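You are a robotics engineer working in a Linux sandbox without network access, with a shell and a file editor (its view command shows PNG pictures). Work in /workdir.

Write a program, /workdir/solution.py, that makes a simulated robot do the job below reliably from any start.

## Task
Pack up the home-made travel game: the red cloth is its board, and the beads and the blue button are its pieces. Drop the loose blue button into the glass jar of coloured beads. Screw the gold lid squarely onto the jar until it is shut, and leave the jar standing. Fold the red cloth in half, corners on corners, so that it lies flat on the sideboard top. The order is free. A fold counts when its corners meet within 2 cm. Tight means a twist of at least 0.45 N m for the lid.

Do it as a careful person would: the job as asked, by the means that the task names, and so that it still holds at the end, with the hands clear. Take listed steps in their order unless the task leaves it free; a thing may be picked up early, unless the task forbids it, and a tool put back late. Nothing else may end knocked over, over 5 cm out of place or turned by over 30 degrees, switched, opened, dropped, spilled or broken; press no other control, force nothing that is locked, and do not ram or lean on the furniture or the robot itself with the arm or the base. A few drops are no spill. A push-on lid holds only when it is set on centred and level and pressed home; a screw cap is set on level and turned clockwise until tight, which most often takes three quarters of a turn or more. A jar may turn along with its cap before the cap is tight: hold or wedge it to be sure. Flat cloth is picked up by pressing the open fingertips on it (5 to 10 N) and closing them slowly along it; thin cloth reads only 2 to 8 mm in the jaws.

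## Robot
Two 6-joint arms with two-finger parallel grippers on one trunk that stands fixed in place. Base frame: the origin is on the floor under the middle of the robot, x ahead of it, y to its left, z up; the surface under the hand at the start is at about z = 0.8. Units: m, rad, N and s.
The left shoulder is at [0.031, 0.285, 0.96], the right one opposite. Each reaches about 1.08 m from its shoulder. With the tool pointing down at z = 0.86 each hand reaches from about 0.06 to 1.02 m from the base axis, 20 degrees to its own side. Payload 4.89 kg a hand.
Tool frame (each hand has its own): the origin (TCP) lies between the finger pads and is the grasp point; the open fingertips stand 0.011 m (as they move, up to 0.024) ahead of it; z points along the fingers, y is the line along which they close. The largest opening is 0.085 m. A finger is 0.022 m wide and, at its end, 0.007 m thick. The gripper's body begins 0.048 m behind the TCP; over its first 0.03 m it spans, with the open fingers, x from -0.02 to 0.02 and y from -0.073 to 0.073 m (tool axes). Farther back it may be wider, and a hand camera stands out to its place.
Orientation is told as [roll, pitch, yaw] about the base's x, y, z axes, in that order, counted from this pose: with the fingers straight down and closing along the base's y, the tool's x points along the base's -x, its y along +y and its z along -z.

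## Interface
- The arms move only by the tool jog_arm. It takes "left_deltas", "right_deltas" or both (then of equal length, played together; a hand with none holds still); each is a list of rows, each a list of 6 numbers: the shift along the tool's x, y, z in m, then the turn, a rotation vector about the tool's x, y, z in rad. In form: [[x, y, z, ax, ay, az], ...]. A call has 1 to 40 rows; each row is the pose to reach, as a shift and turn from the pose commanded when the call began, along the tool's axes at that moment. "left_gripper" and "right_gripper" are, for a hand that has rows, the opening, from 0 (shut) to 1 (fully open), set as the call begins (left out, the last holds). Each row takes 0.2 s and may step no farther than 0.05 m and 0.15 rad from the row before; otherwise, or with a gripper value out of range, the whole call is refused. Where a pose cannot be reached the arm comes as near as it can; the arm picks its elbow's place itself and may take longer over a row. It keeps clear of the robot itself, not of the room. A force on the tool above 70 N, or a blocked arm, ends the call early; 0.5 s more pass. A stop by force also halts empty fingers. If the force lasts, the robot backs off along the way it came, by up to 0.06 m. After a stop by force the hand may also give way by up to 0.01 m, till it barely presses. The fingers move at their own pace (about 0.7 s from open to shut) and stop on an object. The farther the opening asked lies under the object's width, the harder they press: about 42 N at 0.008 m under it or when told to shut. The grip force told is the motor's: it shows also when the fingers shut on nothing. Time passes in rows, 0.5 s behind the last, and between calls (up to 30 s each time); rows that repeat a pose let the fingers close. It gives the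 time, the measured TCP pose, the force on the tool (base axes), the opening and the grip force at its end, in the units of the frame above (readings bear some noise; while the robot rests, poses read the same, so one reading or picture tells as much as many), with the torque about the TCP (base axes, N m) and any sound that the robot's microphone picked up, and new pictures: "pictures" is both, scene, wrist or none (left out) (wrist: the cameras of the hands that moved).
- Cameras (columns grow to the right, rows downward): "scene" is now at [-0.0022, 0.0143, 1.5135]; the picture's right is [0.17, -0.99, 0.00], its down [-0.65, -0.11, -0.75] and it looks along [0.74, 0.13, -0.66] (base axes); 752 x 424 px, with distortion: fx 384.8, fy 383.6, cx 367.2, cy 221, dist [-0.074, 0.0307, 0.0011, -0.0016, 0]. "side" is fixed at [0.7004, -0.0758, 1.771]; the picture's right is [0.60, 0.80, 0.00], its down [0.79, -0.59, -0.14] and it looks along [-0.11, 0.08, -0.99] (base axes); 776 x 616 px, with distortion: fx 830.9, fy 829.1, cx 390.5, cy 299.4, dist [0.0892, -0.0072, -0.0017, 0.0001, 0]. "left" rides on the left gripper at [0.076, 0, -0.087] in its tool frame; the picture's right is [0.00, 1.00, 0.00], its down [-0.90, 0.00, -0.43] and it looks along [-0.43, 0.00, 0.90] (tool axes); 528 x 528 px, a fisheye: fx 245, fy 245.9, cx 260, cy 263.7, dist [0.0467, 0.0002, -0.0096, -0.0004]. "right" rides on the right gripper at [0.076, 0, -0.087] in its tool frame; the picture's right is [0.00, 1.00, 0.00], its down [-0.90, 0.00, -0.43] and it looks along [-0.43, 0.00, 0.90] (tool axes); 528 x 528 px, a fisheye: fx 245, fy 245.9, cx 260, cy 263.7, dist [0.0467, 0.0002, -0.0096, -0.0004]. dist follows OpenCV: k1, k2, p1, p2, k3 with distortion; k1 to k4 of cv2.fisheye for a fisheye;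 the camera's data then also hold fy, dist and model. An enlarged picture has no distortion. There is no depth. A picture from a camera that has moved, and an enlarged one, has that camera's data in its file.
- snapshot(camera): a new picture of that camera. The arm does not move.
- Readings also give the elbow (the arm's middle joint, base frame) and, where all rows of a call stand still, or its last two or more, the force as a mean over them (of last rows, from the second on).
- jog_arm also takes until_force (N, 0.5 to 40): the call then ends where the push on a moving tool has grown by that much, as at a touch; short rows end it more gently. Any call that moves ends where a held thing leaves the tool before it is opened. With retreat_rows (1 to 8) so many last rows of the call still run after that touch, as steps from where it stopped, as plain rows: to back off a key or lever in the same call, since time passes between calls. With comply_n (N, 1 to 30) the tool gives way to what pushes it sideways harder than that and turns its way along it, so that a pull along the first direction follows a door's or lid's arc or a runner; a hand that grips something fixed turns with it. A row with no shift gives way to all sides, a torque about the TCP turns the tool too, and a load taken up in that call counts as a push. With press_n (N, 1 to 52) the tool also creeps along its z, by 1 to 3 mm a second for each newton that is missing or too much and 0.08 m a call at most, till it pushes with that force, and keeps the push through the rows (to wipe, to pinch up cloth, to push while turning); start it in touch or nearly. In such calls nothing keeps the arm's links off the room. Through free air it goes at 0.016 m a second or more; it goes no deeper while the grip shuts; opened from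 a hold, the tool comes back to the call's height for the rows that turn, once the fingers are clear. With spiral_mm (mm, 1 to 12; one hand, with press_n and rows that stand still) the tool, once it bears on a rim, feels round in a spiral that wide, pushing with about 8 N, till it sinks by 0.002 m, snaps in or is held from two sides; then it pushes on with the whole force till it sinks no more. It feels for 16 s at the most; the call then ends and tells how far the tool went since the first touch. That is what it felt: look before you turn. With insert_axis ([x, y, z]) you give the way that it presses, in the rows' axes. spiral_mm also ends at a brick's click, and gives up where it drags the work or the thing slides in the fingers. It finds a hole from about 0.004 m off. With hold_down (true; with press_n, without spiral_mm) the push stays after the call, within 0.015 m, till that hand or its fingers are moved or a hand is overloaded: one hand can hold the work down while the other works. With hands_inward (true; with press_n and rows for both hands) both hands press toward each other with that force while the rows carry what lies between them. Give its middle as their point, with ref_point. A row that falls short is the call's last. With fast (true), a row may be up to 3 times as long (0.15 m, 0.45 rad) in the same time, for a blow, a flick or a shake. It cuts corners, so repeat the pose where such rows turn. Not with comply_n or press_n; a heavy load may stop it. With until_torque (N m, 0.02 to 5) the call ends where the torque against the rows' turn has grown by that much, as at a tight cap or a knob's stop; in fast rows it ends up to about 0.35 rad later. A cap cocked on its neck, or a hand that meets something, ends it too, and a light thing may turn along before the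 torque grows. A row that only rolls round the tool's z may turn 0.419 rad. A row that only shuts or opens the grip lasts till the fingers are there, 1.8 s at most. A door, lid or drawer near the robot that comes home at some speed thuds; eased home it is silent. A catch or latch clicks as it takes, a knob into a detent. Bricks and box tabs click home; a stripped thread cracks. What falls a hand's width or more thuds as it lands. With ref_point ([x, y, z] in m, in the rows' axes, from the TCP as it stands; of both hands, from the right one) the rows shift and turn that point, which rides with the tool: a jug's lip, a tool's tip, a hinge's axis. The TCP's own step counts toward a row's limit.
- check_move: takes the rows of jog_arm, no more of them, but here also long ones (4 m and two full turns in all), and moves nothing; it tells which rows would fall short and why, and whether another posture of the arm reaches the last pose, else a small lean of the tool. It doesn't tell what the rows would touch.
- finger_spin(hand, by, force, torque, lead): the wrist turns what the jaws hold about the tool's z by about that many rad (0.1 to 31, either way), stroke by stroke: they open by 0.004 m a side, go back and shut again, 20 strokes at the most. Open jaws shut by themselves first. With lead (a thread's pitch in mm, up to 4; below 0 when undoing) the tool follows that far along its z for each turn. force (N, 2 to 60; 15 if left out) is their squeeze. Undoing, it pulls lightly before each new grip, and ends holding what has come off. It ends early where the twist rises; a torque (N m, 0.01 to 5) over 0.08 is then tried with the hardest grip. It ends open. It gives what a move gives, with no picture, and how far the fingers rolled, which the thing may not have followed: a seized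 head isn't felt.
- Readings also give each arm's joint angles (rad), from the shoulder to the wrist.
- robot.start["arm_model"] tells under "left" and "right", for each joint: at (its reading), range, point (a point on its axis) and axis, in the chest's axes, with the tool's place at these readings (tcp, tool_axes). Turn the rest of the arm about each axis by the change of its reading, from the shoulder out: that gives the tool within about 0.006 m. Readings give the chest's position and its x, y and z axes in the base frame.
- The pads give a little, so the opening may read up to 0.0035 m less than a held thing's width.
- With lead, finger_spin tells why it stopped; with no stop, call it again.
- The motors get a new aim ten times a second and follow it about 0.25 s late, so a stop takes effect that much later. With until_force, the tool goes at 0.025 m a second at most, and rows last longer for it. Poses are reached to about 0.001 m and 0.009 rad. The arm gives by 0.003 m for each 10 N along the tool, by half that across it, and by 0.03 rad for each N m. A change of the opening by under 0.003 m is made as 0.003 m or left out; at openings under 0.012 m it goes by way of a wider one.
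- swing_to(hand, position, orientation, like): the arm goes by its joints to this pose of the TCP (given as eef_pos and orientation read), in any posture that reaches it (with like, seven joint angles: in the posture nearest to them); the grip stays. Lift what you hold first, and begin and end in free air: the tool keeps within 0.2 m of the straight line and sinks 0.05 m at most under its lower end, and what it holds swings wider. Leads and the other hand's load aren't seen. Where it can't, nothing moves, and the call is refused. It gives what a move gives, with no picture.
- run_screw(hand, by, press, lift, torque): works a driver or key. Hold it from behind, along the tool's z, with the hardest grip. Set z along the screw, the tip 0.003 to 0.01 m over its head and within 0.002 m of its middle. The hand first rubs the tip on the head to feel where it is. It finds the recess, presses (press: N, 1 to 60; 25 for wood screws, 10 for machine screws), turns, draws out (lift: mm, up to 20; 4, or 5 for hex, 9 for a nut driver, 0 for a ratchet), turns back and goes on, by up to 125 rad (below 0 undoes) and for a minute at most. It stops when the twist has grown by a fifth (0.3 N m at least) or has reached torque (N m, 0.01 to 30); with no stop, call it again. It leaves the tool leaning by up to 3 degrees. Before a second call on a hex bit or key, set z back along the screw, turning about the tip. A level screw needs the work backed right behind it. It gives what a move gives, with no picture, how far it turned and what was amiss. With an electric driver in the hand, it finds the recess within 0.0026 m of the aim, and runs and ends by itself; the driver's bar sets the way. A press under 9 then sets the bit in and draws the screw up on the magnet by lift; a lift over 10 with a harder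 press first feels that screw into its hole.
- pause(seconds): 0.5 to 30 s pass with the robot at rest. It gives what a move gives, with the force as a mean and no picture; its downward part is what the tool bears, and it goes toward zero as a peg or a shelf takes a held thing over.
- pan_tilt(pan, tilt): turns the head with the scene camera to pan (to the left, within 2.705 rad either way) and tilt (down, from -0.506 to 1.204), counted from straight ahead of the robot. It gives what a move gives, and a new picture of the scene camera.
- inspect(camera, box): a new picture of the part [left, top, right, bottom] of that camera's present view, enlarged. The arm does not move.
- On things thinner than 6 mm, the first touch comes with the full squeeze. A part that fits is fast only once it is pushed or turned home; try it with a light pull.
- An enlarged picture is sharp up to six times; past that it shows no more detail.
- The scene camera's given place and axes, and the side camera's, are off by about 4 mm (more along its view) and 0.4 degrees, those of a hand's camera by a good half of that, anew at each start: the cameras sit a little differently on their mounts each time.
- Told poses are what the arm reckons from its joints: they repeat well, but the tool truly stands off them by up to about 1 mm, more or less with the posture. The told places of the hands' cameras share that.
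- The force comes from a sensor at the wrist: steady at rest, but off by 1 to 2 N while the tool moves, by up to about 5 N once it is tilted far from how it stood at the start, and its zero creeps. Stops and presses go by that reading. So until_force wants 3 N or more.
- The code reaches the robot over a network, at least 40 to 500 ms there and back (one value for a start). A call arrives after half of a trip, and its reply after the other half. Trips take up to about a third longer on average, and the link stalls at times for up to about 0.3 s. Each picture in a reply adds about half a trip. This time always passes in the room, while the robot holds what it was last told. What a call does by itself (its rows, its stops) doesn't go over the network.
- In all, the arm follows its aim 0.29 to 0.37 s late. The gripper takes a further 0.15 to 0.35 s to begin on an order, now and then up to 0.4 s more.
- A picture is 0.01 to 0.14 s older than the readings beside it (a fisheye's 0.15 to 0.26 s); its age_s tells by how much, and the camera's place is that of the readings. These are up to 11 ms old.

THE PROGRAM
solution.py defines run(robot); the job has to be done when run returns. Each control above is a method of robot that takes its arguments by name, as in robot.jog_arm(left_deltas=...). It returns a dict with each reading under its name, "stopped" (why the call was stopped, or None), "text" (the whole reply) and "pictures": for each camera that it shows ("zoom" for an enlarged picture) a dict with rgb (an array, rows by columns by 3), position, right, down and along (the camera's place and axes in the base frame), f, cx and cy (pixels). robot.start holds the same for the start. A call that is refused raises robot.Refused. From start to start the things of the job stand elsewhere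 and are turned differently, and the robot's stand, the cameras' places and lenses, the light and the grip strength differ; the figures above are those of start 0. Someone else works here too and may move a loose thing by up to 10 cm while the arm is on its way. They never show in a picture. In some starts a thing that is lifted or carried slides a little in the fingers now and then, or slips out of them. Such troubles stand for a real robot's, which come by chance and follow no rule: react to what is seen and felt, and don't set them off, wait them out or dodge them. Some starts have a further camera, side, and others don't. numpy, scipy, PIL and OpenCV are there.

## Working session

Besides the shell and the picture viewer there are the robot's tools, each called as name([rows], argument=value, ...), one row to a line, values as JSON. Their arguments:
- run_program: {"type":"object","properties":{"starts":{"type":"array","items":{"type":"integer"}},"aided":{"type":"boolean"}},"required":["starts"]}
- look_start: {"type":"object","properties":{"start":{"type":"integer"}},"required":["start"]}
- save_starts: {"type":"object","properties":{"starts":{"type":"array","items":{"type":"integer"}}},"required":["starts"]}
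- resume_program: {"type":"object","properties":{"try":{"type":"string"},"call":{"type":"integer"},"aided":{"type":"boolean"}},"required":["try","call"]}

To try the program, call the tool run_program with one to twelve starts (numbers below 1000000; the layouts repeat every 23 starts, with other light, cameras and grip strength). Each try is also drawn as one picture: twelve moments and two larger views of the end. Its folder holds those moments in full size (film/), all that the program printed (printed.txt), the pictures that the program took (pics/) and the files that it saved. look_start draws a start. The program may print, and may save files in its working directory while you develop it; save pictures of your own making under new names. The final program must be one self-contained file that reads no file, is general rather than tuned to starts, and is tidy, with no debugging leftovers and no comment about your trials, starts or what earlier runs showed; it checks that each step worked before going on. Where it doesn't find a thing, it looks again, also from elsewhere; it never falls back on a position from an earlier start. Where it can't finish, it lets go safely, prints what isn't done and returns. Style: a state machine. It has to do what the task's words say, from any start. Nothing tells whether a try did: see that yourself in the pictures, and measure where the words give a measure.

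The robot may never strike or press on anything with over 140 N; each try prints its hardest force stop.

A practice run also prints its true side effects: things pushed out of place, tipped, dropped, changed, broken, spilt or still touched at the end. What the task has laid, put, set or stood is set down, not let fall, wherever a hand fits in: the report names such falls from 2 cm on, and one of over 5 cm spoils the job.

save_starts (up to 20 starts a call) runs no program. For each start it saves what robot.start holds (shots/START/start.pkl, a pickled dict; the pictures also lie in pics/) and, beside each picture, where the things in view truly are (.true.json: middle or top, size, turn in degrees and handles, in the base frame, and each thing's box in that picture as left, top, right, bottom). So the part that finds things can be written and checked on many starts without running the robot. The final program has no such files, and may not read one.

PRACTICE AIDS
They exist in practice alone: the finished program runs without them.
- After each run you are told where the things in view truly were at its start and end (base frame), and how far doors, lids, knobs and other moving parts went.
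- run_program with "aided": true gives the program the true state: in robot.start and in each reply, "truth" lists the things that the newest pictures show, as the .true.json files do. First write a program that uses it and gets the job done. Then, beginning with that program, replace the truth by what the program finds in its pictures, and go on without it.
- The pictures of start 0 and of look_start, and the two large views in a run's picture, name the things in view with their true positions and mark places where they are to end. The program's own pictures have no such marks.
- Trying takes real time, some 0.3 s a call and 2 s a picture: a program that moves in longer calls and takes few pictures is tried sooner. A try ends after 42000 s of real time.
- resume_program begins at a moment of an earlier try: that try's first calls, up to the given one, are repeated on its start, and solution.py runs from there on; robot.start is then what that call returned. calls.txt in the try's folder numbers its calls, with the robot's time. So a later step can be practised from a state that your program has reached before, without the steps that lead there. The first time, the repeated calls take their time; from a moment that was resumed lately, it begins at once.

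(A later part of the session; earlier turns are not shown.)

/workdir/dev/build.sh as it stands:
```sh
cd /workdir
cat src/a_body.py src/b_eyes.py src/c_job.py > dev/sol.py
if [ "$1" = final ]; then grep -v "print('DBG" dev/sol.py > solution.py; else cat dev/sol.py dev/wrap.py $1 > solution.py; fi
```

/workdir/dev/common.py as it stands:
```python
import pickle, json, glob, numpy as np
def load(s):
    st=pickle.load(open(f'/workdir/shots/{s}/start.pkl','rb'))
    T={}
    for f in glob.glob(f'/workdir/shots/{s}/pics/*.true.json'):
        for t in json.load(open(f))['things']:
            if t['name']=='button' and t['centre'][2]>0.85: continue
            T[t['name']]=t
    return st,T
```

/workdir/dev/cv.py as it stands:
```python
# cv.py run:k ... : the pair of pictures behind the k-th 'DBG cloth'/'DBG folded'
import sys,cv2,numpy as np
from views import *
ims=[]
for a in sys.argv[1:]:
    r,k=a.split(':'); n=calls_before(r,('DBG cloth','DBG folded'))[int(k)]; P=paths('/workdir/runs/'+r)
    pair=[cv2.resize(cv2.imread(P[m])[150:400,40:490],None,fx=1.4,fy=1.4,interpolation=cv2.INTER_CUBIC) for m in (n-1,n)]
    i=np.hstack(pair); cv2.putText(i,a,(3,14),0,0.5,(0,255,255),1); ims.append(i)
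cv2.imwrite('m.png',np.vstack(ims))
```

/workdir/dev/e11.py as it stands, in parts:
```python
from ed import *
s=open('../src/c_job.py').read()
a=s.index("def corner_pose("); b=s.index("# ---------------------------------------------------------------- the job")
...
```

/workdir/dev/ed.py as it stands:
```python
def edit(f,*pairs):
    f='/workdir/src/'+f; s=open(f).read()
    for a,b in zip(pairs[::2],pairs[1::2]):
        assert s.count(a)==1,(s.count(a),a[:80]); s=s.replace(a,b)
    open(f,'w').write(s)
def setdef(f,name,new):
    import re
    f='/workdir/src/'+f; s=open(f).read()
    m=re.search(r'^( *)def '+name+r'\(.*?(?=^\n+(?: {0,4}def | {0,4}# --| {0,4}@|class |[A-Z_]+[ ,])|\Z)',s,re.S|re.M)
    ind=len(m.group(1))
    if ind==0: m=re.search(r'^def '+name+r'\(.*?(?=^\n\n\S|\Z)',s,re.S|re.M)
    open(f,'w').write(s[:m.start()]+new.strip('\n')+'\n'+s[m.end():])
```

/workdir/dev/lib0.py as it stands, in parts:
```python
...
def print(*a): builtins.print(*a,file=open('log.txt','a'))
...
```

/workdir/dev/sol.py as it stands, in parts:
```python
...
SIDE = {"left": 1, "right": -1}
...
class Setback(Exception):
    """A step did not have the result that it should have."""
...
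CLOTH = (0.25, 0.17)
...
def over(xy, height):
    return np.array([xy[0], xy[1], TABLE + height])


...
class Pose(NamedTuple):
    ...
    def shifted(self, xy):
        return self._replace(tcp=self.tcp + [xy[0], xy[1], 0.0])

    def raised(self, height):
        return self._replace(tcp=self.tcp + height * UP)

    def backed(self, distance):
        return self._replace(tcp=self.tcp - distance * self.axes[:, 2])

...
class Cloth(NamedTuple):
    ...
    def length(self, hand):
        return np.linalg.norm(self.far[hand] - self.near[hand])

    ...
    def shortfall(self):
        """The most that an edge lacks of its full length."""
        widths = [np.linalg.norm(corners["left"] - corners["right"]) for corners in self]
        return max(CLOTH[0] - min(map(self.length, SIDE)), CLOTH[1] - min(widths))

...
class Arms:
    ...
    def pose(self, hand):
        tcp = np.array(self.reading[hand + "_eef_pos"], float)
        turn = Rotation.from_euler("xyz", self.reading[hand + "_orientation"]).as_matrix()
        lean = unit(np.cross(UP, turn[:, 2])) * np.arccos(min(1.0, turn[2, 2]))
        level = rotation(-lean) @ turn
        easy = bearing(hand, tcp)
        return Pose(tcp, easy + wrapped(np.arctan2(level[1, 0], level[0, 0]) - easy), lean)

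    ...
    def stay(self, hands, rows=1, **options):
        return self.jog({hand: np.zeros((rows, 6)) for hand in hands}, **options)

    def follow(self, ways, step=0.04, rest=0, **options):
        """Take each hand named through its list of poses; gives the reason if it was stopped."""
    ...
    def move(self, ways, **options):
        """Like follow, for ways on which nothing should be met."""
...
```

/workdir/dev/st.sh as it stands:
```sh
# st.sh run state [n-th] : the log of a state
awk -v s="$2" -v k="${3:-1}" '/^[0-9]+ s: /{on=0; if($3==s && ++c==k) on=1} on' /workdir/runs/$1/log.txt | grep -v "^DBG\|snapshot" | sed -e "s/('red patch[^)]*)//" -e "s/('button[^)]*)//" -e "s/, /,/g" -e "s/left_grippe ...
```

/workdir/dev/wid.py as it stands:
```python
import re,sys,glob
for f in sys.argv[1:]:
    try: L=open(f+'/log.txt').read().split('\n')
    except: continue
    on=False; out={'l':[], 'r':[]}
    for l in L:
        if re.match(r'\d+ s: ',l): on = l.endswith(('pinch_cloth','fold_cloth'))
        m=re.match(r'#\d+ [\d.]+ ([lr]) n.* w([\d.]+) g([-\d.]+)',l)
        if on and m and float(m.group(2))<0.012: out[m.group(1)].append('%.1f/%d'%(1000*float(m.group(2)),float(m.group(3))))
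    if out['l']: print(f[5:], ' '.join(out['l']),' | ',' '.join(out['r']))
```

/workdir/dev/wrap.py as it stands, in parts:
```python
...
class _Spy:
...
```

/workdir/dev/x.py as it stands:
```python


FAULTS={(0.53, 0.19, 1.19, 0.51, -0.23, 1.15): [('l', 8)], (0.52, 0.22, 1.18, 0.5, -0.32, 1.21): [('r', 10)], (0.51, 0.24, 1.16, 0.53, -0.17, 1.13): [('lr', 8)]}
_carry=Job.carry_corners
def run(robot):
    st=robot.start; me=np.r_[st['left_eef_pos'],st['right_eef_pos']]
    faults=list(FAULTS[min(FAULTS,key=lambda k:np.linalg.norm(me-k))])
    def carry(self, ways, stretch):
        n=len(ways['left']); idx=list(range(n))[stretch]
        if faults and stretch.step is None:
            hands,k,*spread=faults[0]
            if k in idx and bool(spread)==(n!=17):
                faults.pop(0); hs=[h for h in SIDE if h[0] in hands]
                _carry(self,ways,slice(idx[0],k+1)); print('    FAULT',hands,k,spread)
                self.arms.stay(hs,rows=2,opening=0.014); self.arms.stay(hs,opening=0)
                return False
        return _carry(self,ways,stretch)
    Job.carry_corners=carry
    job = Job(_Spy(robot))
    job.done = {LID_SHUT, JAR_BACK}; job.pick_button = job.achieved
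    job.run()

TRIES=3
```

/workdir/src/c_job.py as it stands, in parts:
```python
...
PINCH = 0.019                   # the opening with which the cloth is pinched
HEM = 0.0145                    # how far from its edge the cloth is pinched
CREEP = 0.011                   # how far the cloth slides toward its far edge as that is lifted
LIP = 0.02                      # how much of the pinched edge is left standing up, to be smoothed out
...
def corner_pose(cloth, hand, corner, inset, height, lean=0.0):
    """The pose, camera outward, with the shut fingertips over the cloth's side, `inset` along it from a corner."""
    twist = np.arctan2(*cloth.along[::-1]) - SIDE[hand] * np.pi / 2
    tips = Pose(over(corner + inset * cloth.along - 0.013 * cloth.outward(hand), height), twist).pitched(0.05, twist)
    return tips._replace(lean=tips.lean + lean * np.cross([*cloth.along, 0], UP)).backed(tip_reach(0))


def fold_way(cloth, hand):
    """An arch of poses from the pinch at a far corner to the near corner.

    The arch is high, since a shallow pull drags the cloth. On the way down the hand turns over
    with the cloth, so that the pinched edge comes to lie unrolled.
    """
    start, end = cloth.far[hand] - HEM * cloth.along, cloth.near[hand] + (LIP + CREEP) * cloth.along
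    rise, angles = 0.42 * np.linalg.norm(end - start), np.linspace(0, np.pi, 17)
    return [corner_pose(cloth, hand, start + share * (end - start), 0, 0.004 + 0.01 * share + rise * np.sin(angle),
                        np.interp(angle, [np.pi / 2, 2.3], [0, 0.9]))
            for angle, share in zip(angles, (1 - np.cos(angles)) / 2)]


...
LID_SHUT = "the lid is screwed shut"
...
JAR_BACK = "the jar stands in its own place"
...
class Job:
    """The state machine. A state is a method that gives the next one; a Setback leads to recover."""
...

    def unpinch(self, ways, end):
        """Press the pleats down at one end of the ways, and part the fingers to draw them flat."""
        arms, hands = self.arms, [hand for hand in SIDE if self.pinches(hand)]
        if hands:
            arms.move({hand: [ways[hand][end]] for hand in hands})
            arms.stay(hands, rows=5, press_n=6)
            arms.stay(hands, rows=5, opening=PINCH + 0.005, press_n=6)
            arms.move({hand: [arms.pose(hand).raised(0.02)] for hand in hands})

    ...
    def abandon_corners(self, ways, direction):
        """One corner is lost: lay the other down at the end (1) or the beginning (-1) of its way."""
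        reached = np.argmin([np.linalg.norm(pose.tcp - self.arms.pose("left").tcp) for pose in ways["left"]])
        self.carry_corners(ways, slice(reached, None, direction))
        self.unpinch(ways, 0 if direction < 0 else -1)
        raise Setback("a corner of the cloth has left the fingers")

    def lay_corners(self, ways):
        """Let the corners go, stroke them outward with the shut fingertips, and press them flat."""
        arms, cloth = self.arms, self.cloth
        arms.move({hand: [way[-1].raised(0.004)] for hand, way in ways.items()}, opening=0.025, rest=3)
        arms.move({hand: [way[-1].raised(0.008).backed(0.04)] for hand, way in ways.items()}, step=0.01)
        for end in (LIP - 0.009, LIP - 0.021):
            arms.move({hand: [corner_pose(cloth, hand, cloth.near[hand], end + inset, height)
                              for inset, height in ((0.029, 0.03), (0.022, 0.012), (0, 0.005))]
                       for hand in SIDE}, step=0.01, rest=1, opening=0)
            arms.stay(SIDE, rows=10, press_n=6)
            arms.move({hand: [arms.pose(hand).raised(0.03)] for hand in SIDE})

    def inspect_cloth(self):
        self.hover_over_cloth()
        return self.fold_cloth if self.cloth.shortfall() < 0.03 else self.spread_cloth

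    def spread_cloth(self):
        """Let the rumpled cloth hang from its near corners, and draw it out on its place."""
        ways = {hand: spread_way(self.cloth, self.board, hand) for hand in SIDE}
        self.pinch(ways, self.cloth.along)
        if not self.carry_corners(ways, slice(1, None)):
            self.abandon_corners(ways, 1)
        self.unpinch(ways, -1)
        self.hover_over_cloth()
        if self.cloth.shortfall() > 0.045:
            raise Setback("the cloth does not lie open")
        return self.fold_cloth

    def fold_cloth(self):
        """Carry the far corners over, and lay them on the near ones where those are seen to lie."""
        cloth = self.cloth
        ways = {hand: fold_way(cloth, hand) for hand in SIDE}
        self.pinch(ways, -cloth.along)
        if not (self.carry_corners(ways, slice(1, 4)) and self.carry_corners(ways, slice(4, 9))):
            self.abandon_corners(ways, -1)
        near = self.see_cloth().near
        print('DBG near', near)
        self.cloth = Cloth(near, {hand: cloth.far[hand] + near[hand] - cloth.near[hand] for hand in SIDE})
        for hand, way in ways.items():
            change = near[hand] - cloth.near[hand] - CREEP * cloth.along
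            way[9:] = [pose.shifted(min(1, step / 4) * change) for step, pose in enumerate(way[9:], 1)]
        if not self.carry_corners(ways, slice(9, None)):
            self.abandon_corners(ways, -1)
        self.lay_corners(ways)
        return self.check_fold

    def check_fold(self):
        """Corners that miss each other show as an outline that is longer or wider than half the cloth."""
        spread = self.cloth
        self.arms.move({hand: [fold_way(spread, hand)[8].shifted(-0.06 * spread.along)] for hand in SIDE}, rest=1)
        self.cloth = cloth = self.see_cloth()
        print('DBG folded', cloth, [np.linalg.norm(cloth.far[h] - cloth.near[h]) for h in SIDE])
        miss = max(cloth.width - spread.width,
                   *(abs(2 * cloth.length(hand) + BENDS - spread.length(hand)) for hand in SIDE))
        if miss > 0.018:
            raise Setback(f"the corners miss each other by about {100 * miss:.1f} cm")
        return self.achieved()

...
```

```bash
cd /workdir/dev && python3 cv.py 051_start10:1 051_start10:2 051_start5:2 051_start5:3; python3 wid.py ../runs/05[01]_* | cut -c1-200; sh st.sh 051_start10 fold_cloth 2 | grep "press_n: 8,g"; sh st.sh 050_start3 fold_cloth 2 | grep "press_n: 8,g"
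```

```text
ns/050_start1 1.6/40 1.6/41 1.6/40 0.0/32 0.0/33  |  1.6/41 1.6/40 1.6/40 1.6/40 1.6/40 1.6/41
ns/050_start3 1.5/9 1.5/8 1.5/8 1.5/8 1.5/9 1.5/8 1.5/8 1.5/12 1.5/12 1.5/12 1.5/11 0.0/28 0.0/28 0.0/27 0.0/28 0.0/28 0.0/28  |  1.5/7 1.5/7 1.5/7 1.5/7 0.0/28 0.0/28 1.5/27 1.5/27 1.5/28 1.5/28 0.0/
ns/050_start4 1.7/26 1.7/26 1.7/25 0.0/25 0.0/25 1.7/27 1.7/26 1.7/27 1.7/27 0.0/24 0.0/25 0.0/25 0.0/24 0.0/25 0.0/24  |  1.7/10 1.7/9 1.7/9 1.7/10 1.7/9 1.7/9 1.7/24 1.7/25 1.7/25 1.7/24 0.0/24 0.0/
ns/050_start5 1.4/10 1.4/9 1.4/9 0.0/27 0.0/27  |  1.4/9 1.4/9 1.4/10 0.0/27 0.0/27
ns/051_start1 1.6/9 1.6/9 1.6/9 0.0/32 0.0/33 0.8/5 2.0/7 2.0/7 2.0/7 2.0/7 0.0/32 0.0/32 0.0/31 0.0/31 0.0/32 0.0/32  |  1.6/9 1.6/9 1.6/9 1.6/8 1.6/8 1.6/9 2.0/6 2.0/6 2.0/6 2.0/6 0.0/32 0.0/33 0.0/
ns/051_start10 1.5/29 1.5/29 1.5/29 1.5/29 1.5/29 1.5/30 1.5/30 1.5/10 1.5/10 1.5/10 1.5/10 0.0/25 0.0/24 0.0/24 0.0/24 0.0/23 0.0/24  |  2.1/6 2.1/5 2.1/6 2.1/6 0.0/24 0.0/24 1.5/23 1.5/22 1.5/23 1.5
ns/051_start5 1.4/9 1.4/9 1.4/9 0.0/27 0.0/27 1.4/6 1.4/7 1.4/7 1.4/6 0.0/27 0.0/27 0.0/27 0.0/27 0.0/27 0.0/27  |  1.4/9 1.4/9 1.4/9 0.0/27 0.0/27 1.4/7 1.4/6 1.4/7 1.4/7 0.0/27 0.0/27 0.0/27 0.0/26 
#65 139.8 l n1 press_n: 8,g: 0.0,g: 0.0 p[0.8355,-0.0067,0.8243] o[0.007,-0.044,-1.595] F[-1.7,0.6,8.4] T0.02 w0.0015 g10.2 
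#65 139.8 r n1 press_n: 8,g: 0.0,g: 0.0 p[0.8147,-0.1393,0.8251] o[-0.009,-0.047,1.543] F[1.5,-1.6,7.8] T0.03 w0.0015 g23.3 
#65 121.2 l n1 press_n: 8,g: 0.0,g: 0.0 p[0.7259,0.0911,0.8261] o[0.0,-0.047,-1.632] F[0.4,0.7,8.4] T0.0 w0.0015 g12.2 
#65 121.2 r n1 press_n: 8,g: 0.0,g: 0.0 p[0.7134,-0.0443,0.8256] o[-0.012,-0.049,1.515] F[1.0,-0.8,7.4] T0.02 w0.0015 g27.9 
```

View /workdir/dev/m.png

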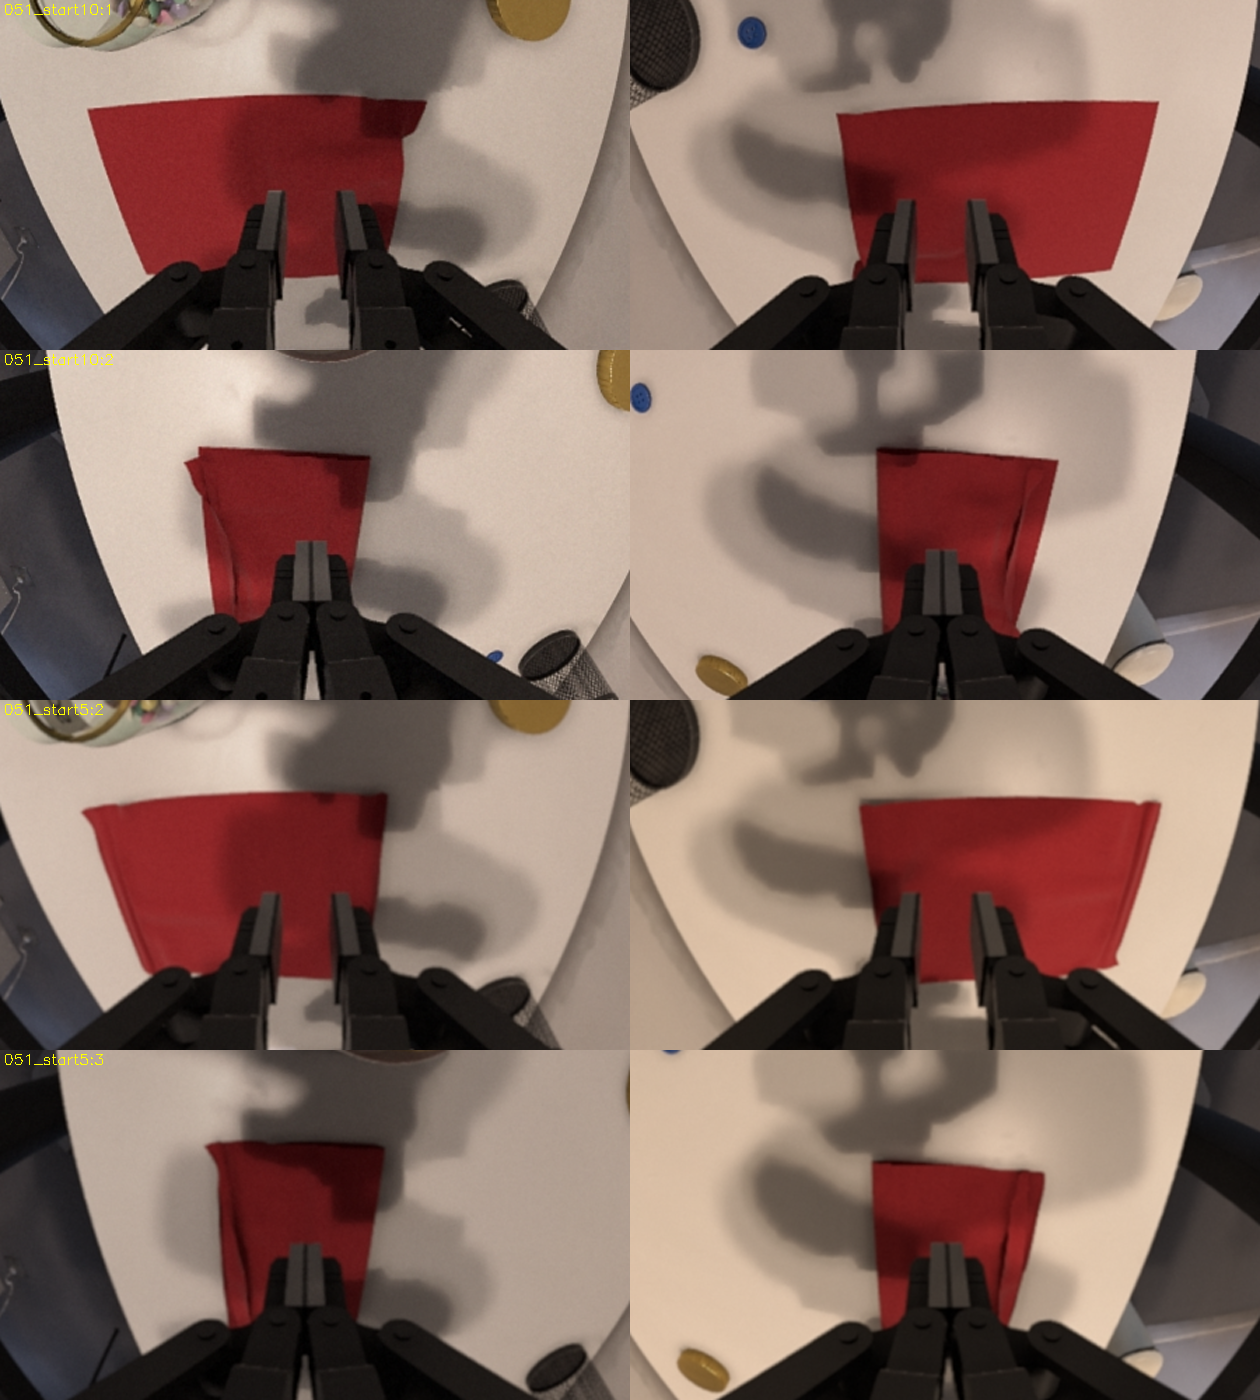

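```bash
cd /workdir/dev && cat > e12.py <<'E'
from ed import *
s=open('../src/c_job.py').read()
a=s.index("    def unpinch("); b=s.index("    def lay_corners(")
s=s[:a]+'''    def unpinch(self):
        """Press the pleats down and part the fingers, which draws the corners flat."""
        self.arms.stay(SIDE, rows=5, press_n=6)
        self.arms.stay(SIDE, rows=5, opening=PINCH + 0.005, press_n=6)

    def carry_corners(self, ways, stretch, fallback=-1):
        """Take the corners along a stretch of their ways. If one is lost, the other is laid back (-1) or on (1)."""
        arms = self.arms
        if arms.follow({hand: way[stretch] for hand, way in ways.items()}, rest=1) or not all(map(self.pinches, SIDE)):
            reached = np.argmin([np.linalg.norm(pose.tcp - arms.pose("left").tcp) for pose in ways["left"]])
            arms.move({hand: way[reached::fallback] for hand, way in ways.items()}, rest=1)
            self.unpinch()
            raise Setback("a corner of the cloth has left the fingers")

'''+s[b:]
a=s.index("    def lay_corners("); b=s.index("    def inspect_cloth(")
s=s[:a]+s[b:]
open('../src/c_job.py','w').write(s)
edit('c_job.py',
'''        if not self.carry_corners(ways, slice(1, None)):
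            self.abandon_corners(ways, 1)
        self.unpinch(ways, -1)
''','''        self.carry_corners(ways, slice(1, None), fallback=1)
        self.unpinch()
''',
'shortfall() > 0.045','shortfall() > 0.065',
'''        if not (self.carry_corners(ways, slice(1, 4)) and self.carry_corners(ways, slice(4, 9))):
            self.abandon_corners(ways, -1)
''','''        self.carry_corners(ways, slice(1, 4))
        self.carry_corners(ways, slice(4, 9))
''',
'''        if not self.carry_corners(ways, slice(9, None)):
            self.abandon_corners(ways, -1)
        self.lay_corners(ways)
        return self.check_fold
''','''        self.carry_corners(ways, slice(9, None))
        arms.move({hand: [way[-1].raised(0.004)] for hand, way in ways.items()}, opening=0.025, rest=3)
        arms.move({hand: [way[-1].raised(0.008).backed(0.04)] for hand, way in ways.items()}, step=0.01)
        return self.smooth_corners

    def smooth_corners(self):
        """Stroke the upper corners outward with the shut fingertips, and press them flat."""
        arms, cloth = self.arms, self.cloth
        for end in (LIP - 0.009, LIP - 0.021):
            arms.move({hand: [corner_pose(cloth, hand, cloth.near[hand], end + inset, height)
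                              for inset, height in ((0.029, 0.03), (0.022, 0.012), (0, 0.005))]
                       for hand in SIDE}, step=0.01, rest=1, opening=0)
            arms.stay(SIDE, rows=10, press_n=6)
            arms.move({hand: [arms.pose(hand).raised(0.03)] for hand in SIDE})
        return self.check_fold
''',
'''        cloth = self.cloth
        ways = {hand: fold_way''','''        arms, cloth = self.arms, self.cloth
        ways = {hand: fold_way''',
'if miss > 0.018:','if miss > 0.02:',
'''    with the cloth, so that the pinched edge comes to lie unrolled.
    """
    start, end = cloth.far[hand] - HEM * cloth.along, cloth.near[hand] + (LIP + CREEP) * cloth.along
''','''    with the cloth, so that the pinched edge comes to lie unrolled. A side that is too short has
    its corner tucked into a pleat, and is laid farther over.
    """
    tucked = np.interp(CLOTH[0] - cloth.length(hand), [0.01, 0.024], [0, 0.009])
    start, end = cloth.far[hand] - HEM * cloth.along, cloth.near[hand] + (LIP + CREEP - tucked) * cloth.along
''')
E
python3 e12.py; cat > mkcloth.py <<'E'
# mkcloth.py "{start: [(hands, pose index), ...]}" : only jar out + fold; the k-th fold loses these corners at that pose (0: pinch misses)
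import sys
from common import load
F=eval(sys.argv[1]); keys={tuple(round(x,2) for x in load(s)[0]['left_eef_pos']+load(s)[0]['right_eef_pos']):f for s,f in F.items()}
print(f'''

FAULTS={keys!r}
_carry=Job.carry_corners; _pinch=Job.pinch
def run(robot):
    st=robot.start; me=np.r_[st['left_eef_pos'],st['right_eef_pos']]
    faults=list(FAULTS[min(FAULTS,key=lambda k:np.linalg.norm(me-k))])
    def carry(self, ways, stretch, **kw):
        n=len(ways['left']); idx=list(range(n))[stretch]
        if faults:
            hands,k,*spread=faults[0]
            if k in idx and bool(spread)==(n!=17):
                faults.pop(0); hs=[h for h in SIDE if h[0] in hands]
                _carry(self,ways,slice(idx[0],k+1)); print('    FAULT',hands,k,spread)
                self.arms.stay(hs,rows=2,opening=0.014); self.arms.stay(hs,opening=0)
                stretch=slice(k,k+1)
        return _carry(self,ways,stretch,**kw)
    class Off(list):
        n=0
        def __getitem__(s,i):
            s.n+=1; p=list.__getitem__(s,i)
            return p.shifted(s.off) if s.n==1 else p
    def pinch(self, ways, inward):
        if faults and faults[0][1]==0:
            hands,_,d=faults.pop(0); ways=dict(ways); print('    FAULT pinch',hands,d)
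            for h in SIDE:
                if h[0] in hands: ways[h]=Off(ways[h]); ways[h].off=-d*inward
        return _pinch(self,ways,inward)
    Job.carry_corners=carry; Job.pinch=pinch
    job = Job(_Spy(robot))
    job.done = {{LID_SHUT, JAR_BACK}}; job.pick_button = job.achieved
    job.run()
''')
E
python3 mkcloth.py "{0:[],2:[],6:[],7:[],8:[('l',0,0.006)],9:[('r',0,0.008)],11:[('lr',0,0.005)],10:[('r',10)],3:[('r',13)],12:[('l',8),('r',3,1)]}" > x.py && echo "TRIES=4" >> x.py && cd .. && sh dev/build.sh dev/x.py && python3 -c "import solution"
```

```text
(no output)
```

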